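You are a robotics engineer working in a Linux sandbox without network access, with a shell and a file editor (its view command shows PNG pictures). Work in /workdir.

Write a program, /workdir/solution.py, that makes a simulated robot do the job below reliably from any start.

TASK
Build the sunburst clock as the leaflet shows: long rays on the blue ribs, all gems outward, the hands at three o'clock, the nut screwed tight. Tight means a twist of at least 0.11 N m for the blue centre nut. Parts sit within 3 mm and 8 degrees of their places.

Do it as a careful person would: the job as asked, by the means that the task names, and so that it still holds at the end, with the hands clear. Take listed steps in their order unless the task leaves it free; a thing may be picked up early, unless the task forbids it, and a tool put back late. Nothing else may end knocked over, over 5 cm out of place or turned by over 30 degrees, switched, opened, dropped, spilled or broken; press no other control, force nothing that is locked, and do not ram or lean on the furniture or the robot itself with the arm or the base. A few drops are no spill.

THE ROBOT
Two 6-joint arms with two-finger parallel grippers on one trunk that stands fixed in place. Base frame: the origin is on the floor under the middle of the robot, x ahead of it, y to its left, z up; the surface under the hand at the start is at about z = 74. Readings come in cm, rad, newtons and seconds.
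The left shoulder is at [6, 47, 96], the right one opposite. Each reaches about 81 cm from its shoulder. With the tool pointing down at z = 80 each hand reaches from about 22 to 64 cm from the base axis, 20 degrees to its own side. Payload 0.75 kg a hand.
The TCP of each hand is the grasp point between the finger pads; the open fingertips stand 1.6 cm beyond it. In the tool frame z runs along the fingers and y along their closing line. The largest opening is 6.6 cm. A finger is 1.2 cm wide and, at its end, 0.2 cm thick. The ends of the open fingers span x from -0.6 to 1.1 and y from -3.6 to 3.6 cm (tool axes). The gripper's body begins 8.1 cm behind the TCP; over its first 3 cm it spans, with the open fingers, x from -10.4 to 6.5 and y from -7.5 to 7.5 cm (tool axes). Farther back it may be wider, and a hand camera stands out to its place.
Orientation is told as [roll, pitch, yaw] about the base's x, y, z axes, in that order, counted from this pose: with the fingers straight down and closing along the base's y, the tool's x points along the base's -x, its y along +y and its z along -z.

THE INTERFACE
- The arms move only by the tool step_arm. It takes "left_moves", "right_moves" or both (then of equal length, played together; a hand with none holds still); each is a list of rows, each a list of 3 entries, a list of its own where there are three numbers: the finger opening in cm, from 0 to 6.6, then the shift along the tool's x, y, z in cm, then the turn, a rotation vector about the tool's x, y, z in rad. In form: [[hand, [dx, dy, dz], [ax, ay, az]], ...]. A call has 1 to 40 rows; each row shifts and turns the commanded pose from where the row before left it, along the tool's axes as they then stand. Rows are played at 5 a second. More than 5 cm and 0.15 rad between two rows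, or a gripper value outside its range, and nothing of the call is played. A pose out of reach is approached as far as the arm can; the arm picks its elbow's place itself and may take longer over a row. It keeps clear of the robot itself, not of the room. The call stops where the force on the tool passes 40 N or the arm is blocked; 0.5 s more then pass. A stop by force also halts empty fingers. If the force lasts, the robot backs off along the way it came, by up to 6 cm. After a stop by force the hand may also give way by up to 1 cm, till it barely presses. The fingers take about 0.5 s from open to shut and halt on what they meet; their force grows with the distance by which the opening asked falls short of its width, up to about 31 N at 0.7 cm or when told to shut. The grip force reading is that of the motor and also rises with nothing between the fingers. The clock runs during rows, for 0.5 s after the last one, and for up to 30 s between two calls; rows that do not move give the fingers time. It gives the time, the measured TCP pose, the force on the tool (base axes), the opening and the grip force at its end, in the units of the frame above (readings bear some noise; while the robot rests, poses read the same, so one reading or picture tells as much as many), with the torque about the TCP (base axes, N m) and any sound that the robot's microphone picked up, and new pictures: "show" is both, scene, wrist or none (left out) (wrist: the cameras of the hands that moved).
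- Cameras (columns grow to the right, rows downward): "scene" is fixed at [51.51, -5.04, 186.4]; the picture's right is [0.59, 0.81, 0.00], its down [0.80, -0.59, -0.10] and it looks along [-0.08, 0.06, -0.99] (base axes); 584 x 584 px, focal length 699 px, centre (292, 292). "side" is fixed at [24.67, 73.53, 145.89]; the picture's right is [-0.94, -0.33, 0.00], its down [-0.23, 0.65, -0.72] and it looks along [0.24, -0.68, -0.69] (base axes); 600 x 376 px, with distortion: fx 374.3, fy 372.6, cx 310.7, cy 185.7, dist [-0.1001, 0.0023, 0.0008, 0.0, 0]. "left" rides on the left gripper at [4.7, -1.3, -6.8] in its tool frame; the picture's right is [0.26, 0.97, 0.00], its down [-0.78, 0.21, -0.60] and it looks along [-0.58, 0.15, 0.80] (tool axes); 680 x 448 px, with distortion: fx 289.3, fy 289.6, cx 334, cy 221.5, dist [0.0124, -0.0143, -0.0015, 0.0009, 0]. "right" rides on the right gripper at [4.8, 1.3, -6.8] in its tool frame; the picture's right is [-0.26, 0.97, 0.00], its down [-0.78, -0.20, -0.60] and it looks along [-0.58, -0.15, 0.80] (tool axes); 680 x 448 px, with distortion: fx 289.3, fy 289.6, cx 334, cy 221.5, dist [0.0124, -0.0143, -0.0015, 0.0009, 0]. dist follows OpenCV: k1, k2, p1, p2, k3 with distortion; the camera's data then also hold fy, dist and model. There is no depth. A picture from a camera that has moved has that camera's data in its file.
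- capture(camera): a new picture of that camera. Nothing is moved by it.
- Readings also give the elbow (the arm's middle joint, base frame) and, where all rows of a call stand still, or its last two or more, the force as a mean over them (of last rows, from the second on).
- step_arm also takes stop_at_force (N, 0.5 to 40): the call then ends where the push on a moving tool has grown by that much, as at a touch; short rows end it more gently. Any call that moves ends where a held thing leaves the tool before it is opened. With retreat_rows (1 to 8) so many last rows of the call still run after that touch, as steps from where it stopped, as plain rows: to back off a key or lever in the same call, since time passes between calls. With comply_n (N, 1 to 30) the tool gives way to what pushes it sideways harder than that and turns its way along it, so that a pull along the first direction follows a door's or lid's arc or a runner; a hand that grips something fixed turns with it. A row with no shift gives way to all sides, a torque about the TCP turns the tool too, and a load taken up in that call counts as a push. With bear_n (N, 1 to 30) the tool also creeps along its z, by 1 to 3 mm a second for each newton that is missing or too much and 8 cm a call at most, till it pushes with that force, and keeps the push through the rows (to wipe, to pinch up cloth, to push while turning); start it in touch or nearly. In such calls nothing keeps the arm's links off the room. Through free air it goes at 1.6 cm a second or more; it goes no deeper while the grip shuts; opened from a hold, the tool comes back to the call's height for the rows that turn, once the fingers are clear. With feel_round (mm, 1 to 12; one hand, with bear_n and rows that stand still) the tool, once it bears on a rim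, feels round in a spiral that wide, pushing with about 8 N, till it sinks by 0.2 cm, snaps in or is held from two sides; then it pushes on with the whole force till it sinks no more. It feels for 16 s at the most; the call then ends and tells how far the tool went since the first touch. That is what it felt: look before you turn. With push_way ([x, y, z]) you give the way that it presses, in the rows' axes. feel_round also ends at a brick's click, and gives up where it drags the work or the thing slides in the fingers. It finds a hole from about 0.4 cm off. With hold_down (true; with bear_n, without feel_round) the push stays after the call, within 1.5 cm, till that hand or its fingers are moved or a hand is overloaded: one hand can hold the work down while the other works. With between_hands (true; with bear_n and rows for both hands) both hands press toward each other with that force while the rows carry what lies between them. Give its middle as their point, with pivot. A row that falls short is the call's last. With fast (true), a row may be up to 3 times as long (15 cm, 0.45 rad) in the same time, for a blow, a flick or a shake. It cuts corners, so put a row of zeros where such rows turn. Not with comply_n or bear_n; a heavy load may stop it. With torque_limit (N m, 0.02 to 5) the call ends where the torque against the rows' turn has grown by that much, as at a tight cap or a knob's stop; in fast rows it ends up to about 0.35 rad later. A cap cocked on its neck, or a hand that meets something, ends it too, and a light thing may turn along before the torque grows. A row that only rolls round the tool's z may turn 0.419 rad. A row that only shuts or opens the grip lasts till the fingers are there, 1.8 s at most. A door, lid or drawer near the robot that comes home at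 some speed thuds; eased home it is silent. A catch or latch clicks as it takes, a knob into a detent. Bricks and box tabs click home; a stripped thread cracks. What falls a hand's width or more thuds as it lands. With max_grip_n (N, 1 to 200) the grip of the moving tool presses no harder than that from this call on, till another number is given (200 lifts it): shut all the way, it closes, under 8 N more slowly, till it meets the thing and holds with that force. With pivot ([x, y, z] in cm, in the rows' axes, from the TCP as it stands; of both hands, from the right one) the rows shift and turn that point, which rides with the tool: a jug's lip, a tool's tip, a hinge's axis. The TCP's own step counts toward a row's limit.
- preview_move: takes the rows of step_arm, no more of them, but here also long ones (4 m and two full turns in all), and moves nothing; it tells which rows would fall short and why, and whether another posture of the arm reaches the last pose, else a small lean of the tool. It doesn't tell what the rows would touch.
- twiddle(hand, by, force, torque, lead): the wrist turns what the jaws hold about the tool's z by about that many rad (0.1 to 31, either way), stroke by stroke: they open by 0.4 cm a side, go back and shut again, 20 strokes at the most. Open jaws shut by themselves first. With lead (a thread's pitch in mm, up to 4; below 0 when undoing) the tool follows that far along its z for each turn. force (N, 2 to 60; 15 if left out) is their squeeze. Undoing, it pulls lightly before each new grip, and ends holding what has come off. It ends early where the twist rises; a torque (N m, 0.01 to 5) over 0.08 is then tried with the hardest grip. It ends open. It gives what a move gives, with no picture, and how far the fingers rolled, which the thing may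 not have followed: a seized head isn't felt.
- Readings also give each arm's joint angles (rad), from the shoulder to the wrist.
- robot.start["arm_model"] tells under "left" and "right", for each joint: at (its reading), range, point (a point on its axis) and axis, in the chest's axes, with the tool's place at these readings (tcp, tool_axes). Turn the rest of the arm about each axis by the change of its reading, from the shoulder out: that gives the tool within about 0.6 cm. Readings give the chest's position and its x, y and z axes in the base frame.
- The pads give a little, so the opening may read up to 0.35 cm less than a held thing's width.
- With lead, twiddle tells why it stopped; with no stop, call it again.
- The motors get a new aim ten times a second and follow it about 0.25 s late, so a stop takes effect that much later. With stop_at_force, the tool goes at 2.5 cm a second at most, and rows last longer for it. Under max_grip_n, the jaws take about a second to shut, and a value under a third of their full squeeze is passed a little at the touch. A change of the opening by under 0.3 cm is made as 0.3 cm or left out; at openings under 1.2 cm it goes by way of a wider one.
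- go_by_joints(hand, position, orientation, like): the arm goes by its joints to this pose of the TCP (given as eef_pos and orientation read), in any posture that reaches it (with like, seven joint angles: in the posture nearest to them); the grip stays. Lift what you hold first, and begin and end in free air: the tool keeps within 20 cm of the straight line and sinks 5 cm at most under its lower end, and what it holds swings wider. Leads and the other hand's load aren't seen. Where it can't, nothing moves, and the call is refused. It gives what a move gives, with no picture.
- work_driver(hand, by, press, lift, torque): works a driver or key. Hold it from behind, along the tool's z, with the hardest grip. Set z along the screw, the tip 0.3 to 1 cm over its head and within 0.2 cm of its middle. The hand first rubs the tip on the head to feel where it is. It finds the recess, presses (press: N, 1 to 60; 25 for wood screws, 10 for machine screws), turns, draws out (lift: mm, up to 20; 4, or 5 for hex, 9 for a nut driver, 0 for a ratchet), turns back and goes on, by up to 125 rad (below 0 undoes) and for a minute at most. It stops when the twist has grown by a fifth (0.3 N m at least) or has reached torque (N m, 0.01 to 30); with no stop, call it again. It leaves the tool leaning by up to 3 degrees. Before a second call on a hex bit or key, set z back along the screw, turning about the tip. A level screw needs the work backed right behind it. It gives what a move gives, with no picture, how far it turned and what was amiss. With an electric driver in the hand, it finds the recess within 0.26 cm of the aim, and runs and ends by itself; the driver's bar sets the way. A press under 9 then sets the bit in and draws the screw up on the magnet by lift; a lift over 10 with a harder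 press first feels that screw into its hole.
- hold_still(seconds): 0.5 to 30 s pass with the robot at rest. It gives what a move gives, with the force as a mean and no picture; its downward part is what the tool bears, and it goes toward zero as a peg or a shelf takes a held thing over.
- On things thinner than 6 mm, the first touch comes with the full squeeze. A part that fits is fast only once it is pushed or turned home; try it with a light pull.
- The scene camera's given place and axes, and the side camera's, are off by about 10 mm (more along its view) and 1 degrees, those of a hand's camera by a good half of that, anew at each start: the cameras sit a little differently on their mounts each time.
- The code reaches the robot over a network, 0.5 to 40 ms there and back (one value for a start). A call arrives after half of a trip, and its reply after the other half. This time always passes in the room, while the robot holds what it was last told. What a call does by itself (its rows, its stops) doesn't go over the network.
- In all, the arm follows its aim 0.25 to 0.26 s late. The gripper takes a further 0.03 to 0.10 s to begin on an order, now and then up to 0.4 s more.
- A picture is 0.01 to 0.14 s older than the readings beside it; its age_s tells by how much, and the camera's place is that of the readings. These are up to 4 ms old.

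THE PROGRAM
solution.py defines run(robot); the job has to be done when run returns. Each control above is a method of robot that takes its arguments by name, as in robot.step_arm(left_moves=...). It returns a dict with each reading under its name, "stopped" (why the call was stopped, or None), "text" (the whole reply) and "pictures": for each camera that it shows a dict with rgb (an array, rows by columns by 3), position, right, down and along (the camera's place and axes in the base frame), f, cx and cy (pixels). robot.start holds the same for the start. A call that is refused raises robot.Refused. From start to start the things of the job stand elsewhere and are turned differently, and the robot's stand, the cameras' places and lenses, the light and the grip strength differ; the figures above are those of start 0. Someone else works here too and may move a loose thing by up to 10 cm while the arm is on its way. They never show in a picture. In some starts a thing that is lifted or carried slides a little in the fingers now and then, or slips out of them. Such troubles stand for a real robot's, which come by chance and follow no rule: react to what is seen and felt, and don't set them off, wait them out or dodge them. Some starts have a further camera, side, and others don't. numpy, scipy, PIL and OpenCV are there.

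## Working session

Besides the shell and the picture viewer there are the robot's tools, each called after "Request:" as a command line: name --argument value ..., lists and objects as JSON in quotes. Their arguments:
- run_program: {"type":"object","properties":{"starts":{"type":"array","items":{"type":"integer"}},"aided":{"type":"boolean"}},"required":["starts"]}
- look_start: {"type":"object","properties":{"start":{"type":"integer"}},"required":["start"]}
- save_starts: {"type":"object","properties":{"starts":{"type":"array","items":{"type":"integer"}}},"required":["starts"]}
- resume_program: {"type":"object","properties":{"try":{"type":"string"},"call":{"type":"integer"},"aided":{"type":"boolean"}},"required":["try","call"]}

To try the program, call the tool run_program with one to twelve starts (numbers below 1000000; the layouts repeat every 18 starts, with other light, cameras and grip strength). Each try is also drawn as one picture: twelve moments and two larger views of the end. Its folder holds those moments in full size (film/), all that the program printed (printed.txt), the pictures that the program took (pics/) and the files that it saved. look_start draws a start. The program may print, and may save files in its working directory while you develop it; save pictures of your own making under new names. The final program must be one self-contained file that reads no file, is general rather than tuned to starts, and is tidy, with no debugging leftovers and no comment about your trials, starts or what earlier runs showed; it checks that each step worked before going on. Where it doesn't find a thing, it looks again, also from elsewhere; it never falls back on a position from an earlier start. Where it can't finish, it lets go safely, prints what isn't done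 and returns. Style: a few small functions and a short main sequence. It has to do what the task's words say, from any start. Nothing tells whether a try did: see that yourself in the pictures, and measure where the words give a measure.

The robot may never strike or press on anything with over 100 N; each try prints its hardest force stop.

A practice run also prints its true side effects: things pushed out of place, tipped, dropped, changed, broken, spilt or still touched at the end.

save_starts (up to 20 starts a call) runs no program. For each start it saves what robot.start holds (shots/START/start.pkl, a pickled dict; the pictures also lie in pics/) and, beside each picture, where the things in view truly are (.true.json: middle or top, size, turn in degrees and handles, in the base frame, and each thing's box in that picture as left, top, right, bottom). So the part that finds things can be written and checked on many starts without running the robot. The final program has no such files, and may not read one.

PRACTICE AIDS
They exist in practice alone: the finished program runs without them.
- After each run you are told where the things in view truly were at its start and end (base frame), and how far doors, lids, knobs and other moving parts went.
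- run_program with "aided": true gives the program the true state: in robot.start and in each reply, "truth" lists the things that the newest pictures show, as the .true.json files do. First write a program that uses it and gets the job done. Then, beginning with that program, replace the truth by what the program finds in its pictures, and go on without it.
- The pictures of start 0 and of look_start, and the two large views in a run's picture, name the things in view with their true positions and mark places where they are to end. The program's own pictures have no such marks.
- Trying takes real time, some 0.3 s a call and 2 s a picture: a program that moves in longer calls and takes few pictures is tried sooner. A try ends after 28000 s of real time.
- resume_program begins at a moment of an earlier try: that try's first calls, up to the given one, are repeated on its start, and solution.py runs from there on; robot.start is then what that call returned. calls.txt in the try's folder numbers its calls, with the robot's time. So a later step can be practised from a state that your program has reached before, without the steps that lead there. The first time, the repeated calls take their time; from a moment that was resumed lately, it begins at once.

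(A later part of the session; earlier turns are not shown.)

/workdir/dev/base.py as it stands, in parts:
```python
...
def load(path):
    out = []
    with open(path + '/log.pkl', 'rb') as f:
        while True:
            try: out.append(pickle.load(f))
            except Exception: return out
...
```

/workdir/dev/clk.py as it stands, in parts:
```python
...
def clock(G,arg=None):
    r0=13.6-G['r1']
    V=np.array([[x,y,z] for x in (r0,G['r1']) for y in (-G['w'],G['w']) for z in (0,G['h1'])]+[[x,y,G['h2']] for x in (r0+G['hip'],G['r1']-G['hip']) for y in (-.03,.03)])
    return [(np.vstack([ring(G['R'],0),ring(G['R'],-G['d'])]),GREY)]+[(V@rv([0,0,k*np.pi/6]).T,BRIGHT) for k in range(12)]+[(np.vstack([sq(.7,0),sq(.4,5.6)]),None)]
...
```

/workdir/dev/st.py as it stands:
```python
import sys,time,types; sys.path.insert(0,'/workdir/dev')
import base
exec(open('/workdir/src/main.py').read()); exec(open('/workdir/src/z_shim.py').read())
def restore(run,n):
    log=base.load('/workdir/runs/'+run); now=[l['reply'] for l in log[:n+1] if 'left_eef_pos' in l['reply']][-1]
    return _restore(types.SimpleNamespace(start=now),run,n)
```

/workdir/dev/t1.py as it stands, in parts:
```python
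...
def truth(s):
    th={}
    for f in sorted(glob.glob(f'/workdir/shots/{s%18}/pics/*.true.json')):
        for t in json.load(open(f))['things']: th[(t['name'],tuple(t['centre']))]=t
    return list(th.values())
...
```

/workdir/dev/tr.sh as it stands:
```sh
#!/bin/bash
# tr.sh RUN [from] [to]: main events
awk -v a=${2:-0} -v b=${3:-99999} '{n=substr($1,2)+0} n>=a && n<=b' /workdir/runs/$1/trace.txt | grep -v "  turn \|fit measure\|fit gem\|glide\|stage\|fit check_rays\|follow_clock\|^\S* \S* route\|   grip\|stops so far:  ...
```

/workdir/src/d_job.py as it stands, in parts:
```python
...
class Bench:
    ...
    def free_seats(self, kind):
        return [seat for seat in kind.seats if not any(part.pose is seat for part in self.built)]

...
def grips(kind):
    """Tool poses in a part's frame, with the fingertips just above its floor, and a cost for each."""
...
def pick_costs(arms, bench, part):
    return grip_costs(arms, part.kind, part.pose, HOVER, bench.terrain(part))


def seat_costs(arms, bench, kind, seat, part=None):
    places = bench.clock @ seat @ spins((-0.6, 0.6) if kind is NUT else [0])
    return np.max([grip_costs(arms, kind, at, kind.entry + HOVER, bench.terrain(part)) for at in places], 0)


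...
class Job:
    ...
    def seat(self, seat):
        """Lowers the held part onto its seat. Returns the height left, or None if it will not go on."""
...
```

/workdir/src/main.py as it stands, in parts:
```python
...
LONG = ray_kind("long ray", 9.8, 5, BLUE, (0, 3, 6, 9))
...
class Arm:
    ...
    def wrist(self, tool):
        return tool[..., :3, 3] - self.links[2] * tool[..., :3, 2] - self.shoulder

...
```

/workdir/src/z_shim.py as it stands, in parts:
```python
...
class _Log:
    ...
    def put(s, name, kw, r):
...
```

```bash
cd /workdir/dev; awk '{n=substr($1,2)+0} n>=345 && n<=400' /tmp/sim3/trace.txt | grep -v "glide\|stage\|measure_built" | cut -c1-170 | head -50; grep "^\S* \S* parts" /tmp/sim3/trace.txt | cut -c1-400; python3 -c "
from t1 import *
print([ (t['name'],t['centre']) for t in truth(3) if 'hand' in t['name']])"
```

```text
[347 663s]       fit measure hour hand 1 sup 0.96 sc 121 at [ 61.57 -35.07  75.03] moved [ 0.03 -0.02  0.   -0.1  -0.01 -1.95]
[347 663s]       fit measure hour hand 1 sup 0.96 sc 121 at [ 61.59 -35.07  75.09] moved [ 0.03  0.    0.09  0.09  0.63 -2.42]
[347 663s]    located hour hand [  61.57  -35.07   75.03   -0.08    0.08 -101.95] tilt 0
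[347 663s] route hour hand [ 61.57 -35.07  75.03] right grip [ 0.56 -0.15  1.8 ] tilt 12 to [0. 0.] None
[349 665s]       fit measure hour hand 2 sup 0.95 sc 310 at [ 61.57 -35.07  75.03] moved [0. 0. 0. 0. 0. 0.]
[349 665s]       fit measure hour hand 2 sup 0.95 sc 310 at [ 61.57 -35.06  75.08] moved [-0.01  0.    0.05 -0.83  0.09  0.08]
[349 665s]    located hour hand [  61.57  -35.07   75.03   -0.     -0.   -101.95] tilt 0
[352 668s]    grip 0 2.1 [ 61.26 -35.49  76.73]
[354 672s]       fit look_at_held held 1 sup 0.55 sc 64 at [48.71 -1.29 84.56] moved [-0.01 -0.01  0.01  0.05 -0.04  0.08]
[354 672s]       fit look_at_held held 1 sup 0.54 sc 64 at [48.72 -1.28 84.58] moved [ 0.01  0.   -0.02  0.14 -0.89 -0.02]
[354 672s]       fit follow_clock clock 1 sup 0.92 sc 2191 at [48.6 -1.3 77.1] moved [ 0.    0.   -0.03 -0.07  0.02 -0.03]
[360 687s]    lower 0.00 span 58.6
[361 688s]    grip 3.2 3.2 [48.52 -1.52 81.54]
[363 689s]       fit fit_next hour hand 1 sup 0.15 sc 16 at [48.89 -0.92 79.77] moved [-0.38  0.29 -0.06  0.02  2.41 -0.42]
[363 689s] NEXT hour hand
[363 689s] route hour hand [48.89 -0.92 79.77] right grip [ 0.07 -0.07  1.98] tilt 19 to [0. 0.] None
[365 695s]       fit measure hour hand 1 sup 0.00 sc -14 at [48.09  0.87 75.03] moved [-0.    0.    0.    0.03  0.02 -2.18]
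[365 695s]       fit measure hour hand 1 sup 0.28 sc 38 at [48.11  0.72 81.96] moved [-0.15 -0.03 -0.54  4.21 -6.19 -7.78]
[365 695s] MISHAP the hour hand is not where it was
[366 696s]    grip 6.6 6.6 [43.09 -2.87 87.43]
[369 703s] parts 13 built nut(48.9,30.2,15) minute hand(47.1,-38.3,0) hour hand(49.1,12.2,-90)
[369 703s] NEXT hour hand
[369 703s] route hour hand [49.1  12.2  78.63] left grip [-0.07 -0.07  1.98] tilt 19 to [0. 0.] None
[371 709s]       fit measure hour hand 1 sup 0.21 sc 5 at [50.26  9.73 75.08] moved [-0.66  0.4   0.05 -0.07 -0.07 -7.06]
[371 709s]       fit measure hour hand 1 sup 0.34 sc 40 at [49.75  8.75 78.6 ] moved [  0.42   0.17  -0.   -10.3   -5.06  -2.79]
[371 709s] MISHAP the hour hand is not where it was
[372 710s]    grip 6.6 6.6 [43.19 13.74 86.63]
[387 738s] parts 13 built nut(49.1,30.4,25) minute hand(47.1,-38.6,0) hour hand(57.6,3.4,-135)
[387 738s] NEXT hour hand
[387 738s] route hour hand [57.6   3.45 78.34] left grip [ 0.68 -0.68  1.63] tilt 33 to [0. 0.] [ 38.11  10.7   75.03   0.     0.   119.98]
[389 745s]       fit measure hour hand 1 sup 0.25 sc 9 at [57.63  1.83 75.04] moved [ 0.09 -0.42  0.01 -0.04 -0.01 -6.86]
[389 745s]       fit measure hour hand 1 sup 0.29 sc 36 at [57.14  1.95 79.26] moved [ 0.08  0.08  0.66 -2.8  -2.8   1.51]
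[389 745s] MISHAP the hour hand is not where it was
[390 746s]    grip 6.6 6.6 [54.19  6.5  87.31]
[393 755s] parts 13 built nut(48.9,30.2,15) minute hand(47.1,-38.3,0) hour hand(49.1,12.2,-90)
[393 755s] NEXT hour hand
[393 755s] route hour hand [49.1  12.2  78.63] left grip [-0.07 -0.07  1.98] tilt 19 to [0. 0.] None
[395 760s]       fit measure hour hand 1 sup 0.24 sc 6 at [50.28  9.77 75.06] moved [-0.7   0.42  0.03 -0.04 -0.01 -7.33]
[395 760s]       fit measure hour hand 1 sup 0.44 sc 36 at [49.7   8.72 78.48] moved [  0.46   0.12  -0.12 -14.39  -5.87  -2.12]
[395 760s]    located hour hand [  49.7     8.72   78.48  -15.57    9.11 -106.39] tilt 16
[395 760s] route hour hand [49.7   8.72 78.48] left grip [-0.07 -0.07  1.98] tilt 19 to [0. 0.] None
[397 763s]       fit measure hour hand 1 sup 0.26 sc 39 at [49.14 11.42 75.04] moved [ 0.11  0.43  0.01  0.02 -0.01  1.25]
[397 763s]       fit measure hour hand 1 sup 0.24 sc 43 at [48.93 11.51 76.39] moved [ 0.02  0.23 -0.71 -1.98 -4.1  -2.08]
[397 763s] MISHAP the hour hand is not where it was
[398 764s]    grip 6.6 6.6 [46.96 12.21 87.15]
[32 65s] parts 0 built nut(48.9,30.2,15) dial(53.9,-20.6,90) long ray(59.9,17.2,-35) long ray(58.6,32.7,-170) hour hand(61.6,-35.1,-105) long ray(54.9,43.2,-135) long ray(58.6,23.4,0) minute hand(47.1,-38.3,0) short ray(32.1,15.9,50) short ray(43.4,-20.8,-65) short ray(34.1,-30.8,-10) short ray(42.1,35.9,120) short ray(34.4,-24.1,110) short ray(36.1,27.4,-5) short ray(34.9,-36.1,-10) short ray(47.
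[78 161s] parts 1 built nut(48.8,30.2,15) dial(53.8,-20.6,90) long ray(59.8,17.2,-35) hour hand(61.6,-35.1,-105) long ray(58.8,23.4,0) minute hand(47.1,-38.3,0) short ray(32.1,15.9,50) short ray(43.3,-20.8,-65) short ray(34.1,-30.8,-10) short ray(42.1,35.9,120) short ray(36.1,27.4,-5) short ray(34.3,-24.1,110) short ray(34.8,-36.1,-10) long ray(40.1,-1.6,180) short ray(47.3,21.9,175)
[157 313s] parts 3 built nut(48.9,30.2,15) dial(53.9,-20.6,90) long ray(50.6,-31.3,-30) hour hand(61.6,-35.1,-105) minute hand(47.1,-38.3,0) short ray(43.4,-20.8,-65) short ray(32.1,15.9,50) short ray(34.1,-30.8,-10) short ray(34.4,-24.1,110) short ray(42.1,35.9,120) short ray(34.9,-36.1,-10) short ray(36.1,27.4,-5) short ray(47.4,21.7,175)
[249 466s] parts 8 built nut(48.8,30.2,15) dial(53.8,-20.5,90) hour hand(61.6,-35.0,-105) minute hand(47.1,-38.3,0) short ray(32.1,16.0,50) short ray(42.1,36.0,120) short ray(36.1,27.5,-5) short ray(47.6,21.7,175)
[369 703s] parts 13 built nut(48.9,30.2,15) minute hand(47.1,-38.3,0) hour hand(49.1,12.2,-90)
[387 738s] parts 13 built nut(49.1,30.4,25) minute hand(47.1,-38.6,0) hour hand(57.6,3.4,-135)
[393 755s] parts 13 built nut(48.9,30.2,15) minute hand(47.1,-38.3,0) hour hand(49.1,12.2,-90)
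[401 771s] parts 13 built nut(48.9,30.2,15) minute hand(47.1,-38.3,0) hour hand(62.9,-1.3,180)
[407 785s] parts 13 built nut(48.9,30.2,15) minute hand(47.1,-38.3,0) hour hand(49.1,-14.8,85)
[424 816s] parts 13 built nut(49.1,30.4,25) minute hand(47.1,-38.6,0) hour hand(57.6,-6.1,135)
[431 837s] parts 13 built nut(48.9,30.2,15) minute hand(47.1,-38.3,0) hour hand(62.9,-1.3,180)
[437 851s] parts 13 built nut(48.9,30.2,15) minute hand(47.1,-38.3,0) hour hand(49.1,-14.8,85)
[443 865s] parts 13 built nut(48.9,30.2,15) minute hand(47.1,-38.3,0) hour hand(49.1,12.2,-90)
[('hour hand', [61.3, -36.3, 75.4]), ('minute hand', [49.2, -38.5, 75.4])]
```

Request:
run_program --starts '[39,43,49,50,51,37]' --aided true

```text
start 39: the program ran to its end; ended at 582 s after 261 calls; force stops 0; side effects: none; picture: runs/023_start39/film.png
truly, at the start (base frame, cm): long ray middle [54.9, 43.2, 75.5], turned 134.0 degrees; short ray middle [34.9, -36.1, 75.8], turned -102.0 degrees; short ray middle [34.0, -31.0, 75.8], turned -98.0 degrees; long ray middle [58.7, 32.8, 75.8], turned 102.0 degrees; short ray middle [34.3, -24.3, 75.8], turned 20.0 degrees; short ray middle [43.4, -21.0, 75.8], turned -155.0 degrees; long ray middle [58.8, 23.5, 75.8], turned -90.0 degrees; short ray middle [42.2, 36.0, 75.8], turned 32.0 degrees; short ray middle [36.0, 27.5, 75.8], turned -95.0 degrees; long ray middle [60.0, 17.2, 75.8], turned -125.0 degrees; short ray middle [47.6, 21.9, 75.8], turned 85.0 degrees; short ray middle [32.1, 16.1, 75.7], turned -41.0 degrees; clock dial middle [53.9, -20.5, 75.7], turned 1.0 degrees; hour hand middle [61.2, -36.3, 75.4], turned 168.0 degrees; minute hand middle [49.2, -38.5, 75.4], turned -90.0 degrees; blue centre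 nut middle [49.0, 30.5, 76.1], turned 67.0 degrees
truly, at the end (base frame, cm): long ray middle [39.5, -1.6, 77.9], turned 90.0 degrees; short ray middle [34.9, -36.1, 75.8], turned -102.0 degrees; short ray middle [34.0, -31.0, 75.8], turned -98.0 degrees; long ray middle [48.5, 7.6, 77.9], turned 1.0 degrees; short ray middle [34.3, -24.3, 75.8], turned 20.0 degrees; short ray middle [43.4, -21.0, 75.8], turned -155.0 degrees; long ray middle [38.3, 13.4, 75.8], turned -1.0 degrees; short ray middle [42.2, 36.0, 75.8], turned 32.0 degrees; short ray middle [36.0, 27.5, 75.8], turned -95.0 degrees; long ray middle [48.6, -10.6, 77.9], turned 180.0 degrees; short ray middle [47.6, 21.9, 75.8], turned 84.0 degrees; short ray middle [32.1, 16.1, 75.7], turned -41.0 degrees; clock dial middle [53.9, -20.5, 75.7], turned 1.0 degrees; hour hand middle [61.2, -36.3, 75.4], turned 168.0 degrees; minute hand middle [49.2, -38.5, 75.4], turned -90.0 degrees; blue centre nut middle [49.0, 30.5, 76.1], turned 67.0 degrees
Stopped because a step fails again and again. Not done: fit the long ray, fit the short ray, fit the short ray, fit the short ray, fit the short ray, fit the short ray, fit the short ray, fit the short ray, fit the short ray, fit the dial, fit the hour hand, fit the minute hand, fit the nut, tighten the nut
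cpu 90 sim 581.9 calls 262

start 43: the program ran to its end; ended at 1543 s after 752 calls; force stops 0; side effects: none; picture: runs/023_start43/film.png
truly, at the start (base frame, cm): long ray middle [53.4, 38.8, 74.6], turned 79.0 degrees; short ray middle [34.9, -43.2, 75.8], turned -78.0 degrees; short ray middle [40.4, -36.3, 75.8], turned -3.0 degrees; long ray middle [53.8, 23.5, 75.8], turned -91.0 degrees; short ray middle [34.7, -29.5, 75.8], turned 173.0 degrees; short ray middle [25.8, -26.5, 74.6], turned 25.0 degrees; long ray middle [53.8, 18.5, 75.8], turned -90.0 degrees; short ray middle [26.2, 36.5, 74.6], turned -15.0 degrees; short ray middle [34.5, 23.5, 75.8], turned -91.0 degrees; long ray middle [50.4, 15.2, 75.8], turned 93.0 degrees; short ray middle [31.0, 16.7, 75.8], turned -69.0 degrees; short ray middle [33.3, 10.2, 75.8], turned 120.0 degrees; clock dial middle [53.2, -29.0, 75.7], turned 169.0 degrees; hour hand middle [46.5, -48.9, 75.4], turned 109.0 degrees; minute hand middle [44.2, -43.5, 75.4], turned -90.0 degrees; blue centre nut middle [42.4, 26.6, 76.1], turned 162.0 degrees
truly, at the end (base frame, cm): long ray middle [43.8, -15.6, 77.9], turned -178.0 degrees; short ray middle [47.7, -13.2, 77.9], turned -149.0 degrees; short ray middle [50.5, -10.3, 77.9], turned -119.0 degrees; long ray middle [43.4, 2.6, 77.9], turned 1.0 degrees; short ray middle [39.8, -13.3, 77.9], turned 151.0 degrees; short ray middle [36.9, -10.5, 77.9], turned 121.0 degrees; long ray middle [52.7, -6.3, 77.9], turned -89.0 degrees; short ray middle [47.4, 0.4, 77.9], turned -29.0 degrees; short ray middle [39.5, 0.3, 77.9], turned 31.0 degrees; long ray middle [34.5, -6.6, 77.9], turned 91.0 degrees; short ray middle [36.7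, -2.7, 77.9], turned 61.0 degrees; short ray middle [50.3, -2.4, 77.9], turned -59.0 degrees; clock dial middle [43.6, -6.4, 79.0], turned -90.0 degrees; hour hand middle [43.5, -7.7, 80.2], turned 177.0 degrees; minute hand middle [45.7, -6.6, 81.1], turned -94.0 degrees; blue centre nut middle [43.6, -6.4, 82.6], turned -37.0 degrees
cpu 125 sim 1542.6 calls 753

start 49: the program ran to its end; ended at 1083 s after 471 calls; force stops 10, the hardest at 59 N; side effects: none; picture: runs/023_start49/film.png
truly, at the start (base frame, cm): long ray middle [55.8, 35.1, 75.8], turned -51.0 degrees; short ray middle [26.8, -40.4, 74.8], turned 180.0 degrees; short ray middle [34.7, -35.6, 75.8], turned 123.0 degrees; long ray middle [53.8, 23.5, 75.8], turned -91.0 degrees; short ray middle [28.4, -28.8, 75.8], turned -177.0 degrees; short ray middle [34.6, -26.5, 75.8], turned -92.0 degrees; long ray middle [53.8, 18.5, 75.8], turned -90.0 degrees; short ray middle [33.9, 31.4, 75.8], turned -25.0 degrees; short ray middle [34.5, 23.5, 75.8], turned -91.0 degrees; long ray middle [57.9, 10.4, 75.8], turned 13.0 degrees; short ray middle [34.5, 18.5, 75.8], turned -92.0 degrees; short ray middle [40.1, 8.9, 75.8], turned -28.0 degrees; clock dial middle [50.7, -29.7, 75.7], turned 104.0 degrees; hour hand middle [48.6, -48.3, 75.4], turned -61.0 degrees; minute hand middle [44.2, -43.5, 75.4], turned -90.0 degrees; blue centre nut middle [42.4, 20.8, 76.1], turned 44.0 degrees
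truly, at the end (base frame, cm): long ray middle [43.5, -15.5, 77.9], turned 180.0 degrees; short ray middle [26.8, -40.4, 74.8], turned 180.0 degrees; short ray middle [47.4, -13.2, 77.9], turned -150.0 degrees; long ray middle [34.4, -6.4, 77.9], turned 89.0 degrees; short ray middle [50.3, -10.4, 77.9], turned -120.0 degrees; short ray middle [39.5, -13.2, 77.9], turned 150.0 degrees; long ray middle [43.5, 2.7, 77.9], turned 0.0 degrees; short ray middle [39.6, 0.4, 77.9], turned 29.0 degrees; short ray middle [36.7, -2.5, 77.9], turned 59.0 degrees; long ray middle [52.6, -6.5, 77.9], turned -90.0 degrees; short ray middle [47.4, 0.3, 77.9], turned -30.0 degrees; short ray middle [50.3, -2.5, 77.9], turned -60.0 degrees; clock dial middle [50.7, -29.7, 75.7], turned 104.0 degrees; hour hand middle [48.6, -48.3, 75.4], turned -61.0 degrees; minute hand middle [44.2, -43.5, 75.4], turned -90.0 degrees; blue centre nut middle [42.4, 20.8, 76.1], turned 44.0 degrees
Stopped because a step fails again and again. Not done: fit the short ray, fit the dial, fit the hour hand, fit the minute hand, fit the nut, tighten the nut
cpu 160 sim 1083.2 calls 472

start 50: the program ran to its end; ended at 1540 s after 748 calls; force stops 0; side effects: none; picture: runs/023_start50/film.png
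truly, at the start (base frame, cm): long ray middle [56.3, 33.2, 75.5], turned -123.0 degrees; short ray middle [45.9, -47.7, 75.8], turned -143.0 degrees; short ray middle [44.5, -41.5, 75.8], turned -88.0 degrees; long ray middle [61.3, 20.6, 75.8], turned -99.0 degrees; short ray middle [46.3, -34.4, 75.8], turned 88.0 degrees; short ray middle [36.9, -22.7, 75.6], turned -70.0 degrees; long ray middle [63.8, 13.5, 75.8], turned -90.0 degrees; short ray middle [43.9, 26.1, 75.8], turned -146.0 degrees; short ray middle [44.5, 18.5, 75.8], turned -91.0 degrees; long ray middle [63.8, 8.5, 75.8], turned -89.0 degrees; short ray middle [44.5, 13.5, 75.8], turned -92.0 degrees; short ray middle [37.0, 6.6, 75.7], turned 135.0 degrees; clock dial middle [60.8, -35.0, 75.7], turned 38.0 degrees; hour hand middle [63.3, -48.5, 75.4], turned -90.0 degrees; minute hand middle [54.2, -48.5, 75.4], turned -90.0 degrees; blue centre nut middle [51.4, 17.1, 76.1], turned 54.0 degrees
truly, at the end (base frame, cm): long ray middle [62.7, -11.4, 77.9], turned -90.0 degrees; short ray middle [46.9, -15.4, 77.9], turned 121.0 degrees; short ray middle [49.7, -18.3, 77.9], turned 150.0 degrees; long ray middle [53.7, -20.6, 77.9], turned -180.0 degrees; short ray middle [46.8, -7.6, 77.9], turned 61.0 degrees; short ray middle [57.6, -18.2, 77.9], turned -150.0 degrees; long ray middle [53.5, -2.4, 77.9], turned 1.0 degrees; short ray middle [49.7, -4.7, 77.9], turned 31.0 degrees; short ray middle [60.4, -7.5, 77.9], turned -60.0 degrees; long ray middle [44.5, -11.5, 77.9], turned 90.0 degrees; short ray middle [60.4, -15.3, 77.9], turned -120.0 degrees; short ray middle [57.5, -4.6, 77.9], turned -29.0 degrees; clock dial middle [53.6, -11.5, 79.0], turned -90.0 degrees; hour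 hand middle [53.5, -12.7, 80.2], turned 176.0 degrees; minute hand middle [55.8, -11.6, 81.1], turned -95.0 degrees; blue centre nut middle [53.6, -11.5, 82.6], turned -7.0 degrees
cpu 123 sim 1540.2 calls 749

start 51: the program ran to its end; ended at 1051 s after 457 calls; force stops 0; side effects: none; picture: runs/023_start51/film.png
truly, at the start (base frame, cm): long ray middle [50.9, 26.8, 75.8], turned -177.0 degrees; short ray middle [29.4, -53.3, 75.8], turned 68.0 degrees; short ray middle [37.4, -46.9, 75.8], turned 7.0 degrees; long ray middle [56.3, 17.2, 75.8], turned 157.0 degrees; short ray middle [27.0, -42.7, 75.6], turned 154.0 degrees; short ray middle [38.1, -32.7, 75.8], turned -106.0 degrees; long ray middle [53.8, 8.5, 75.8], turned -90.0 degrees; short ray middle [32.6, 26.0, 75.8], turned 119.0 degrees; short ray middle [30.0, 13.9, 75.8], turned 51.0 degrees; long ray middle [44.5, 2.1, 75.8], turned -25.0 degrees; short ray middle [34.5, 8.5, 75.8], turned -92.0 degrees; short ray middle [37.4, 0.2, 75.8], turned 127.0 degrees; clock dial middle [50.9, -36.9, 75.7], turned 173.0 degrees; hour hand middle [53.7, -60.1, 75.4], turned -123.0 degrees; minute hand middle [44.2, -53.5, 75.4], turned -90.0 degrees; blue centre nut middle [41.3, 19.1, 76.1], turned 25.0 degrees
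truly, at the end (base frame, cm): long ray middle [52.6, -16.5, 77.9], turned -91.0 degrees; short ray middle [47.4, -23.3, 77.9], turned -150.0 degrees; short ray middle [50.4, -12.6, 77.9], turned -61.0 degrees; long ray middle [43.4, -25.5, 77.9], turned 180.0 degrees; short ray middle [39.7, -9.6, 77.9], turned 30.0 degrees; short ray middle [50.3, -20.4, 77.9], turned -121.0 degrees; long ray middle [34.4, -16.4, 77.9], turned 90.0 degrees; short ray middle [36.8, -12.4, 77.9], turned 59.0 degrees; short ray middle [39.5, -23.2, 77.9], turned 149.0 degrees; long ray middle [43.7, -7.4, 77.9], turned -1.0 degrees; short ray middle [47.6, -9.7, 77.9], turned -31.0 degrees; short ray middle [36.7, -20.3, 77.9], turned 119.0 degrees; clock dial middle [43.6, -16.4, 79.0], turned -91.0 degrees; hour hand middle [53.7, -60.1, 75.4], turned -123.0 degrees; minute hand middle [44.2, -53.5, 75.4], turned -90.0 degrees; blue centre nut middle [41.3, 19.1, 76.1], turned 25.0 degrees
Stopped because a step fails again and again. Not done: fit the hour hand, fit the minute hand, fit the nut, tighten the nut
cpu 101 sim 1051.1 calls 458

start 37: the program ran to its end; ended at 1238 s after 639 calls; force stops 0; side effects: none; picture: runs/023_start37/film.png
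truly, at the start (base frame, cm): long ray middle [55.4, 30.2, 75.8], turned 116.0 degrees; short ray middle [35.1, -49.5, 75.8], turned -121.0 degrees; short ray middle [41.9, -42.6, 75.8], turned 122.0 degrees; long ray middle [58.8, 18.5, 75.8], turned -91.0 degrees; short ray middle [39.5, -36.5, 75.8], turned -89.0 degrees; short ray middle [34.6, -26.9, 75.8], turned -172.0 degrees; long ray middle [61.5, 9.5, 75.8], turned -169.0 degrees; short ray middle [42.4, 23.5, 75.8], turned -92.0 degrees; short ray middle [39.5, 18.5, 75.8], turned -91.0 degrees; long ray middle [52.8, 4.2, 75.8], turned 82.0 degrees; short ray middle [46.9, 12.5, 75.8], turned 107.0 degrees; short ray middle [31.4, 4.2, 75.5], turned -149.0 degrees; clock dial middle [53.8, -31.1, 75.7], turned -102.0 degrees; hour hand middle [58.0, -52.7, 75.4], turned -17.0 degrees; minute hand middle [49.2, -48.5, 75.4], turned -90.0 degrees; blue centre nut middle [48.4, 19.4, 76.1], turned -172.0 degrees
truly, at the end (base frame, cm): long ray middle [48.8, -20.5, 77.9], turned -178.0 degrees; short ray middle [52.6, -18.1, 77.9], turned -149.0 degrees; short ray middle [41.9, -15.5, 77.9], turned 122.0 degrees; long ray middle [57.7, -11.3, 77.9], turned -89.0 degrees; short ray middle [55.5, -15.2, 77.9], turned -118.0 degrees; short ray middle [55.3, -7.4, 77.9], turned -59.0 degrees; long ray middle [39.5, -11.6, 77.9], turned 91.0 degrees; short ray middle [52.4, -4.6, 77.9], turned -29.0 degrees; short ray middle [44.5, -4.7, 77.9], turned 31.0 degrees; long ray middle [48.4, -2.4, 77.9], turned 1.0 degrees; short ray middle [41.7, -7.7, 77.9], turned 61.0 degrees; short ray middle [44.8, -18.3, 77.9], turned 151.0 degrees; clock dial middle [48.6, -11.4, 79.0], turned -89.0 degrees;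 hour hand middle [48.5, -12.7, 80.2], turned 176.0 degrees; minute hand middle [50.7, -11.6, 81.1], turned -93.0 degrees; blue centre nut middle [48.6, -11.4, 82.6], turned -176.0 degrees
cpu 100 sim 1238.0 calls 640
```

```bash
cd /workdir; dev/tr.sh 023_start39 85 175 | grep -v "fit look_at\|fit follow" | cut -c1-170 | head -70; grep "route" runs/023_start39/trace.txt | tail -22 | head -12| cut -c1-200
```

```text
[85 203s]    located long ray [  39.48   10.58   75.25   -2.69   -2.4  -121.2 ] tilt 3
[97 229s]    lower 0.56 span 51.4
[103 240s]    lower 0.01 span 51.5
[106 243s]       fit fit_next long ray 1 sup 0.91 sc 456 at [ 49.68 -10.58  77.61] moved [-0.08  0.17 -0.08  0.17 -0.92 -0.28]
[106 243s] BUILT long ray 3 1.5
[106 243s] NEXT long ray
[109 257s]       fit <genexpr> gem 1 sup 0.95 sc 41 at [59.78 23.63 75.58] moved [-0. -0.  0. -0.  0.  0.]
[109 257s]       fit <genexpr> gem 1 sup 0.95 sc 39 at [59.78 23.63 75.58] moved [-0. -0.  0. -0.  0.  0.]
[109 257s]       fit <genexpr> gem 1 sup 0.00 sc -8 at [59.93 23.63 75.59] moved [-0.13  0.01 -0.01  0.   -0.05  0.14]
[109 257s]       fit <genexpr> gem 1 sup 0.10 sc 3 at [59.66 23.66 75.61] moved [ 0.14 -0.01  0.01  0.04 -0.07  0.  ]
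[109 257s]       fit <genexpr> gem 1 sup 0.95 sc 41 at [59.79 23.63 75.58] moved [ 0.  0.  0.  0.  0. -0.]
[109 257s]       fit <genexpr> gem 1 sup 0.90 sc 39 at [59.79 23.63 75.58] moved [ 0.  0.  0.  0.  0. -0.]
[109 257s]       fit <genexpr> gem 1 sup 0.00 sc -8 at [59.89 23.63 75.55] moved [-0.1   0.   -0.03 -0.02  0.   -0.05]
[109 257s]       fit <genexpr> gem 1 sup 0.10 sc 3 at [59.66 23.63 75.61] moved [ 0.13  0.    0.03  0.04 -0.07  0.01]
[109 257s]       fit <genexpr> gem 1 sup 0.95 sc 41 at [61.03 23.62 75.57] moved [-0.  0.  0. -0. -0.  0.]
[109 257s]       fit <genexpr> gem 1 sup 0.00 sc -7 at [61.06 23.63 75.59] moved [ 0.  0.  0. -0.  0.  0.]
[109 257s]       fit <genexpr> gem 1 sup 0.00 sc -9 at [58.59 23.65 75.6 ] moved [-0.  0.  0. -0. -0. -0.]
[109 257s]       fit <genexpr> gem 1 sup 0.00 sc -7 at [58.7  23.65 75.62] moved [-0.1  -0.    0.01  0.02 -0.02 -0.05]
[109 257s]    located long ray [59.79 23.63 75.58  0.07 -0.07 -0.42] tilt 0
[109 257s]       fit <genexpr> gem 1 sup 0.95 sc 41 at [59.79 23.63 75.58] moved [ 0.  0.  0.  0.  0. -0.]
[109 257s]       fit <genexpr> gem 1 sup 0.90 sc 39 at [59.79 23.63 75.58] moved [ 0.  0.  0.  0.  0. -0.]
[111 263s]    located long ray [59.78 23.63 75.55  0.08 -0.16 -0.4 ] tilt 0
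[114 267s] MISHAP the long ray is not in the hand
[118 277s] parts 3 built nut(49.9,30.2,15) dial(54.9,-20.5,90) minute hand(48.1,-38.8,0) hour hand(62.6,-35.3,-105) long ray(59.9,17.0,0) short ray(43
[118 277s] NEXT long ray
[120 287s]       fit <genexpr> gem 1 sup 0.35 sc 25 at [58.74 18.24 75.39] moved [-0.1  -0.02 -0.02 -0.05  0.28 -0.07]
[120 287s]       fit <genexpr> gem 1 sup 0.15 sc 29 at [58.75 18.27 75.4 ] moved [-0.09  0.02 -0.01  0.05 -0.09 -0.07]
[120 287s]       fit <genexpr> gem 1 sup 0.05 sc -4 at [58.75 18.28 75.48] moved [ 0.01 -0.01 -0.03  0.13  0.13  0.04]
[120 287s]       fit <genexpr> gem 1 sup 0.10 sc -2 at [58.92 18.28 75.5 ] moved [-0.17  0.   -0.01  0.13  0.01  0.03]
[120 287s]       fit <genexpr> gem 1 sup 0.35 sc 25 at [58.74 18.25 75.35] moved [-0.1  -0.03 -0.05 -0.06  0.1  -0.03]
[120 287s]       fit <genexpr> gem 1 sup 0.40 sc 30 at [58.77 18.28 75.38] moved [-0.07  0.   -0.02  0.03  0.01 -0.03]
[120 287s]       fit <genexpr> gem 1 sup 0.10 sc -4 at [58.75 18.29 75.46] moved [ 0.   -0.02 -0.03  0.08 -0.04 -0.02]
[120 287s]       fit <genexpr> gem 1 sup 0.10 sc -2 at [58.85 18.28 75.48] moved [-0.1  -0.   -0.    0.08 -0.06 -0.04]
[120 287s]       fit <genexpr> gem 1 sup 0.05 sc 0 at [62.6  18.41 75.51] moved [ 0.16  0.01  0.01 -0.   -0.02 -0.08]
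[120 287s]       fit <genexpr> gem 1 sup 0.00 sc -10 at [62.32 18.39 75.49] moved [ 0.  0.  0. -0.  0.  0.]
[120 287s]       fit <genexpr> gem 1 sup 0.30 sc 26 at [59.99 18.29 75.33] moved [-0.05 -0.01 -0.03 -0.12 -0.04  0.08]
[120 287s]       fit <genexpr> gem 1 sup 0.00 sc -9 at [60.   18.34 75.51] moved [ 0.  0.  0. -0.  0. -0.]
[120 287s]    located long ray [58.84 18.26 75.41  0.23  0.15  1.86] tilt 0
[120 287s]       fit <genexpr> gem 1 sup 0.35 sc 25 at [58.74 18.23 75.35] moved [-0.11 -0.02 -0.06  0.09  0.14  0.02]
[120 287s]       fit <genexpr> gem 1 sup 0.15 sc 29 at [58.75 18.26 75.42] moved [-0.1   0.    0.01 -0.    0.1  -0.02]
[122 292s] MISHAP the long ray is not where it was
[126 303s] parts 3 built nut(49.9,30.2,15) dial(54.9,-20.5,90) minute hand(48.1,-38.8,0) hour hand(62.6,-35.3,-105) long ray(33.6,17.0,-125) short ray
[126 303s] NEXT long ray
[128 311s]       fit <genexpr> gem 1 sup 0.00 sc -7 at [34.14 17.59 75.65] moved [ 0.  0.  0.  0. -0.  0.]
[128 311s]       fit <genexpr> gem 1 sup 0.20 sc 7 at [34.03 17.49 75.67] moved [ 0.15 -0.01  0.02  0.06 -0.07  0.09]
[128 311s]       fit <genexpr> gem 1 sup 0.00 sc -9 at [33.75 17.33 76.34] moved [ 0. -0.  0.  0.  0.  0.]
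[128 311s]       fit <genexpr> gem 1 sup 0.00 sc -8 at [33.75 17.33 76.34] moved [ 0. -0.  0.  0.  0.  0.]
[128 311s]       fit <genexpr> gem 1 sup 0.00 sc -6 at [34.32 17.75 75.86] moved [ 0.02 -0.01  0.01 -0.01  0.07 -0.19]
[128 311s]       fit <genexpr> gem 1 sup 0.00 sc -6 at [34.34 17.8  75.86] moved [ 0.06 -0.    0.01 -0.01 -0.1   0.02]
[128 311s]       fit <genexpr> gem 1 sup 0.00 sc -6 at [34.14 17.58 75.64] moved [ 0.  0. -0. -0. -0.  0.]
[128 311s]       fit <genexpr> gem 1 sup 0.20 sc 7 at [34.01 17.45 75.66] moved [ 0.18 -0.01  0.01 -0.01 -0.06  0.05]
[128 311s]       fit <genexpr> gem 1 sup 0.80 sc 37 at [32.99 15.83 75.11] moved [0.02 0.02 0.   0.03 0.02 0.03]
[128 311s]       fit <genexpr> gem 1 sup 0.00 sc -6 at [33.07 15.89 74.66] moved [0. 0. 0. 0. 0. 0.]
[128 311s]       fit <genexpr> gem 1 sup 0.75 sc 39 at [33.04 16.27 75.89] moved [ 0.  0.  0.  0.  0. -0.]
[128 311s]       fit <genexpr> gem 1 sup 0.00 sc -5 at [33.6  16.78 75.58] moved [ 0. -0.  0. -0.  0. -0.]
[128 311s]    located short ray [ 33.04  16.27  75.89  -2.9  -16.89  51.33] tilt 17
[130 320s]       fit <genexpr> gem 1 sup 0.00 sc -10 at [33.76 17.31 74.99] moved [-0.1  -0.    0.    0.   -0.02  0.23]
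[130 320s]       fit <genexpr> gem 1 sup 0.20 sc 5 at [33.61 17.13 74.93] moved [ 0.14 -0.01  0.01 -0.04  0.12 -0.1 ]
[130 320s]       fit <genexpr> gem 1 sup 0.15 sc -3 at [33.66 17.14 75.27] moved [-0.12  0.   -0.02  0.05  0.06 -0.  ]
[130 320s]       fit <genexpr> gem 1 sup 0.00 sc -4 at [33.73 17.23 75.31] moved [-0.  0.  0.  0.  0.  0.]
[130 320s]       fit <genexpr> gem 1 sup 0.65 sc 29 at [32.32 15.31 74.93] moved [ 0.  0.  0. -0. -0. -0.]
[130 320s]       fit <genexpr> gem 1 sup 0.15 sc 3 at [32.32 15.31 74.93] moved [ 0.  0.  0. -0. -0. -0.]
[130 320s]       fit <genexpr> gem 1 sup 0.00 sc -8 at [32.23 15.26 74.52] moved [-0.04  0.02 -0.02  0.05  0.04  0.02]
[130 320s]       fit <genexpr> gem 1 sup 0.15 sc -3 at [32.19 15.24 74.54] moved [-0.  0.  0. -0.  0. -0.]
[130 320s]       fit <genexpr> gem 1 sup 0.70 sc 31 at [33.04 16.16 75.34] moved [ 0.  0. -0.  0.  0. -0.]
[130 320s]       fit <genexpr> gem 1 sup 0.00 sc -9 at [33.03 16.16 75.49] moved [ 0.  0.  0.  0.  0. -0.]
[130 320s]       fit <genexpr> gem 1 sup 0.70 sc 30 at [33.03 16.16 75.31] moved [-0.  0.  0.  0.  0.  0.]
[130 320s]       fit <genexpr> gem 1 sup 0.00 sc -10 at [32.91 16.2  74.57] moved [ 0.  0.  0. -0. -0. -0.]
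[130 320s]    located short ray [ 33.04  16.16  75.34  -1.53 -18.39  50.64] tilt 18
[130 320s]       fit <genexpr> gem 1 sup 0.70 sc 31 at [33.04 16.16 75.34] moved [ 0.  0. -0.  0.  0. -0.]
[118 277s] route long ray [59.85 16.98 75.59] left grip [-2.96  0.    1.23] tilt 6 to [9.1 0. ] [41.75 13.52 75.59  0.    0.   29.43]
[120 287s] route long ray [58.84 18.26 75.41] left grip [-1.96  0.    1.23] tilt 6 to [9.1 0. ] [41.75 13.52 75.59  0.    0.   29.43]
[126 303s] route long ray [33.6  16.98 74.59] left grip [-1.17  0.    1.22] tilt 0 to [9.1 0. ] [36.72 10.57 75.59  0.    0.   89.43]
[128 311s] route short ray [33.04 16.27 75.89] left grip [0.08 0.   1.22] tilt 12 to [9.1 0. ] [39.25 13.54 75.59  0.    0.   89.43]
[130 320s] route short ray [33.04 16.16 75.34] left grip [0.08 0.   1.22] tilt 12 to [9.1 0. ] [39.25 13.54 75.59  0.    0.   89.43]
[152 379s] route long ray [62.1  17.23 75.59] left grip [-3.08  0.    1.22] tilt 12 to [9.1 0. ] [39.25 13.54 75.59  0.    0.   89.43]
[155 390s] route long ray [60.23 16.94 75.53] left grip [-2.08  0.    1.22] tilt 12 to [9.1 0. ] [39.25 13.54 75.59  0.    0.   89.43]
[157 395s] route long ray [60.21 16.95 75.51] left grip [-2.08  0.    1.22] tilt 12 to [9.1 0. ] [39.25 13.54 75.59  0.    0.   89.43]
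[167 415s] route long ray [39.25 13.54 75.59] left grip [-1.17  0.    1.22] tilt 0 to [9.1 0. ] [39.25 13.54 75.59  0.    0.   89.43]
[169 421s] route long ray [39.22 13.7  75.53] left grip [-1.17  0.    1.22] tilt 0 to [9.1 0. ] [39.25 13.54 75.59  0.    0.   89.43]
[179 437s] route long ray [39.25 13.54 75.59] left grip [-1.17  0.    1.22] tilt 0 to [9.1 0. ] [39.25 13.54 75.59  0.    0.   89.43]
[181 439s] route long ray [39.25 13.68 75.53] left grip [-1.17  0.    1.22] tilt 0 to [9.1 0. ] [39.25 13.54 75.59  0.    0.   89.43]
```

```bash
cd /workdir; sed -i 's/fit measure\\|fit gem\\|/fit measure \\| gem 1\\|/' dev/tr.sh; cat dev/tr.sh; cat > dev/truth.py <<'E'
"""truth.py RUN name-part from to: true poses whenever they change"""
import sys; sys.path.insert(0,'/workdir/dev')
import base,numpy as np
L=base.load('/workdir/runs/'+sys.argv[1]); seen=set()
for l in L:
    for t in l['reply'].get('truth') or []:
        k=(t['name'],tuple(np.round(t['centre'],1).tolist()),round(t['yaw']),round(t['tilt']))
        if sys.argv[2] in t['name'] and k not in seen:
            seen.add(k)
            if int(sys.argv[3])<=l['n']<=int(sys.argv[4]): print(l['n'],*k)
E
python3 dev/truth.py 023_start39 'long' 100 200; dev/tr.sh 023_start39 109 260 | grep -v "fit look_at\|fit follow\|^\S* \S* parts" | cut -c1-170 | head -80; grep "^\[11[1-4] " runs/023_start39/trace.txt | grep -v " gem" | cut -c1-200
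```

```text
#!/bin/bash
# tr.sh RUN [from] [to]: main events
awk -v a=${2:-0} -v b=${3:-99999} '{n=substr($1,2)+0} n>=a && n<=b' /workdir/runs/$1/trace.txt | grep -v "  turn \|fit measure \| gem 1\|glide\|stage\|fit check_rays\|follow_clock\|^\S* \S* route\|   grip\|stops so far: ., the hardest at .. N'\]$" | cut -c1-${W:-150}
100 long ray (48.4, -10.6, 79.7) -180 1
101 long ray (48.4, -10.6, 79.1) -180 1
102 long ray (48.5, -10.6, 78.4) 180 2
103 long ray (39.4, -1.5, 77.9) 90 0
103 long ray (48.5, -10.6, 77.9) -180 2
104 long ray (39.5, -1.6, 77.9) 90 1
104 long ray (48.5, 7.6, 78.0) 1 1
104 long ray (48.6, -10.6, 77.9) 180 1
105 long ray (48.5, 7.6, 77.9) 1 0
105 long ray (48.6, -10.6, 77.9) 180 0
110 long ray (59.0, 17.1, 75.8) -89 0
121 long ray (59.3, 16.8, 75.8) -83 0
162 long ray (59.3, 16.8, 75.8) -82 1
163 long ray (38.5, 13.3, 78.0) 0 0
164 long ray (38.5, 13.7, 76.7) 0 1
165 long ray (38.3, 13.6, 75.8) 0 0
174 long ray (38.4, 13.7, 75.8) 1 1
175 long ray (38.5, 13.5, 78.0) 0 1
176 long ray (38.4, 13.4, 76.5) 0 0
186 long ray (38.2, 13.6, 75.8) 0 0
187 long ray (38.4, 13.6, 77.7) 0 0
188 long ray (38.4, 13.6, 76.4) 0 0
189 long ray (38.5, 13.4, 76.0) 0 1
190 long ray (38.5, 13.4, 75.8) 0 0
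198 long ray (38.4, 13.4, 75.8) 0 0
199 long ray (38.5, 13.7, 77.7) -1 1
200 long ray (38.5, 13.4, 76.8) -1 1
[109 257s]    located long ray [59.79 23.63 75.58  0.07 -0.07 -0.42] tilt 0
[111 263s]    located long ray [59.78 23.63 75.55  0.08 -0.16 -0.4 ] tilt 0
[114 267s] MISHAP the long ray is not in the hand
[118 277s] NEXT long ray
[120 287s]    located long ray [58.84 18.26 75.41  0.23  0.15  1.86] tilt 0
[122 292s] MISHAP the long ray is not where it was
[126 303s] NEXT long ray
[128 311s]    located short ray [ 33.04  16.27  75.89  -2.9  -16.89  51.33] tilt 17
[130 320s]    located short ray [ 33.04  16.16  75.34  -1.53 -18.39  50.64] tilt 18
[130 320s] MISHAP no long ray can be taken from there
[152 379s]       fit measure_built clock 1 sup 0.91 sc 932 at [49.55 -1.43 77.12] moved [-0.05  0.13  0.01 -0.01  0.02  0.75]
[152 379s]       fit measure_built clock 1 sup 0.97 sc 1153 at [49.6  -1.44 77.1 ] moved [-0.01  0.12 -0.01 -0.24 -0.09  0.7 ]
[152 379s]       fit measure_built clock 1 sup 0.96 sc 1114 at [49.54 -1.43 77.12] moved [-0.07  0.13  0.01 -0.11  0.07  0.86]
[152 379s]       fit measure_built held 3 sup 0.98 sc 515 at [49.7   7.55 77.65] moved [ 0.01 -0.   -0.04  1.9   0.78  0.04]
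[152 379s]       fit measure_built held 3 sup 0.96 sc 481 at [40.47 -1.47 77.64] moved [ 0.03  0.01 -0.05 -1.07  0.91 -0.01]
[152 379s]       fit measure_built held 3 sup 0.82 sc 309 at [ 49.48 -10.72  77.7 ] moved [ 0.06 -0.03  0.01 -1.8   0.43 -0.13]
[152 379s] NEXT long ray
[155 390s]    located long ray [60.23 16.94 75.53  0.1   0.15  7.06] tilt 0
[157 395s]    located long ray [60.21 16.95 75.51 -0.13 -0.01  7.33] tilt 0
[159 401s]    located long ray [60.23 16.9  75.37 -0.05  0.57  7.03] tilt 1
[167 415s] PUT DOWN long ray [39.25 13.54 75.59]
[167 415s] NEXT long ray
[169 421s]    located long ray [39.22 13.7  75.53 -0.14  0.21 90.09] tilt 0
[171 426s]    located long ray [39.2  13.67 75.56 -0.23  0.21 90.14] tilt 0
[179 437s] PUT DOWN long ray [39.25 13.54 75.59]
[179 437s] NEXT long ray
[181 439s]    located long ray [39.25 13.68 75.53 -0.31  0.2  89.51] tilt 0
[183 444s]    located long ray [39.25 13.63 75.58 -0.31  0.37 89.36] tilt 0
[191 456s] PUT DOWN long ray [39.25 13.54 75.59]
[191 456s] NEXT long ray
[193 458s]    located long ray [39.43 13.43 75.55 -0.13  0.31 89.62] tilt 0
[195 463s]    located long ray [39.43 13.41 75.57 -0.33  0.37 89.62] tilt 0
[203 475s] PUT DOWN long ray [39.25 13.54 75.59]
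[210 495s]       fit measure_built clock 1 sup 0.91 sc 968 at [49.56 -1.45 77.14] moved [-0.04  0.11  0.03 -0.14  0.07  0.76]
[210 495s]       fit measure_built clock 1 sup 0.98 sc 1238 at [49.58 -1.46 77.11] moved [-0.03  0.1   0.   -0.29 -0.06  0.78]
[210 495s]       fit measure_built clock 1 sup 0.97 sc 1128 at [49.56 -1.42 77.13] moved [-0.05  0.14  0.02  0.15  0.08  0.93]
[210 495s]       fit measure_built held 3 sup 0.97 sc 560 at [49.68  7.54 77.67] moved [ 0.    0.01 -0.01  2.18  0.7   0.01]
[210 495s]       fit measure_built held 3 sup 0.92 sc 486 at [40.46 -1.46 77.63] moved [ 0.05 -0.   -0.06 -1.86  1.14  0.08]
[210 495s]       fit measure_built held 3 sup 0.80 sc 312 at [ 49.51 -10.76  77.64] moved [ 0.1  -0.   -0.05 -1.49  0.34 -0.36]
[210 495s] NEXT long ray
[212 500s]    located long ray [39.25 13.52 75.54 -0.3   0.05 89.47] tilt 0
[214 505s]    located long ray [39.26 13.46 75.58 -0.63  0.33 89.54] tilt 1
[222 517s] PUT DOWN long ray [39.25 13.54 75.59]
[222 517s] NEXT long ray
[224 519s]    located long ray [39.36 13.48 75.54 -0.42  0.4  89.41] tilt 1
[226 524s]    located long ray [39.38 13.44 75.61 -0.69  0.4  89.27] tilt 1
[234 536s] PUT DOWN long ray [39.25 13.54 75.59]
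[234 536s] NEXT long ray
[236 538s]    located long ray [39.24 13.56 75.55 -0.3   0.33 89.36] tilt 0
[238 544s]    located long ray [39.24 13.54 75.58 -0.62  0.44 89.49] tilt 1
[246 556s] PUT DOWN long ray [39.25 13.54 75.59]
[246 556s] NEXT long ray
[248 558s]    located long ray [39.43 13.49 75.53 -0.36  0.25 89.46] tilt 0
[250 562s]    located long ray [39.42 13.46 75.55 -0.45  0.3  89.33] tilt 0
[258 574s] PUT DOWN long ray [39.25 13.54 75.59]
[258 574s] STUCK a step fails again and again
[111 263s]       fit measure long ray 2 sup 0.52 sc 227 at [59.78 23.63 75.55] moved [-0.    0.   -0.04  0.08 -0.16  0.02]
[111 263s]       fit measure long ray 2 sup 0.51 sc 228 at [59.87 23.7  75.79] moved [ 0.08  0.07  0.22  1.47 -2.49  0.63]
[111 263s]    located long ray [59.78 23.63 75.55  0.08 -0.16 -0.4 ] tilt 0
[112 264s]       glide left [57.95 23.65 77.47] err mm [ 1.56  2.23 -0.92] deg [-0.17 -0.2   0.07] lag [ 2.45 -0.07  3.23] F [1.4, -0.9, 2.9]
[113 265s]       glide left [57.95 23.65 76.77] err mm [-0.67  3.19 -1.63] deg [0.24 0.43 0.18] lag [1.79 3.11 1.59] F [-10.3, 4.9, 4.1]
[114 267s]    grip 0 0.0 [57.72 23.52 76.58]
[114 267s] MISHAP the long ray is not in the hand
```

```bash
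cd /workdir/dev; cat > /tmp/d2.py <<'E'
import sys; sys.path.insert(0,'/workdir/dev')
from st import *
job=restore('023_start39',167); b=job.bench; arms=job.arms
part=[p for p in b.loose if p.kind is LONG][0]; seat=b.free_seats(LONG)[0]
print(b.clock[:3,3],[np.degrees(a.offsets) for a in arms])
pick=pick_costs(arms,b,part).min(-1); put=seat_costs(arms,b,LONG,seat,part).min(-1); poses,own=grips(LONG)
for a in (0,1):
    for g in np.argsort(put[a])[:6]: print(a,g,poses[g][:3,3],np.degrees(np.arccos(-poses[g][2,2])).round(),'put %.1f pick %.1f'%(put[a,g],pick[a,g]), 'span',norm(arms[a].wrist(b.clock@seat@poses[g])))
print(pick.min(),put.min(),(pick+put).min())
E
python3 /tmp/d2.py; python3 fv.py 3 1 400 300 023_start39 111 120 122
```

```text
[49.6  -1.56 77.11] [array([ 0.85, -0.02,  0.02, -1.72, -2.22, -0.3 ]), array([-1.06,  0.06, -0.25,  2.02, -1.77, -0.02])]
0 53 [-3.46  0.    1.05] 33.0 put 227.7 pick 4.0 span 61.8577257822531
0 10 [-2.9   0.    1.41] 33.0 put 296.4 pick 3.7 span 62.2048424212673
0 64 [-2.46  0.    1.05] 33.0 put 352.9 pick 16.0 span 62.49061169836724
0 21 [-1.9   0.    1.41] 33.0 put 439.2 pick 5.6 span 62.8430408023679
0 75 [-1.46  0.    1.05] 33.0 put 484.6 pick 15.9 span 63.13299344969955
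0 51 [-3.34  0.    1.13] 26.0 put 510.6 pick 2.2 span 63.2878099950374
1 64 [-2.46  0.    1.05] 33.0 put 23.5 pick 16.1 span 60.14630013741529
1 75 [-1.46  0.    1.05] 33.0 put 23.9 pick 16.7 span 60.79800892843136
1 53 [-3.46  0.    1.05] 33.0 put 27.6 pick 3.4 span 59.50425993807893
1 10 [-2.9   0.    1.41] 33.0 put 27.9 pick 3.5 span 59.85639433690297
1 21 [-1.9   0.    1.41] 33.0 put 36.2 pick 5.7 span 60.50384663478921
1 51 [-3.34  0.    1.13] 26.0 put 51.1 pick 3.0 span 60.95604434677625
0.0 23.46392809583972 31.01226453353836
```

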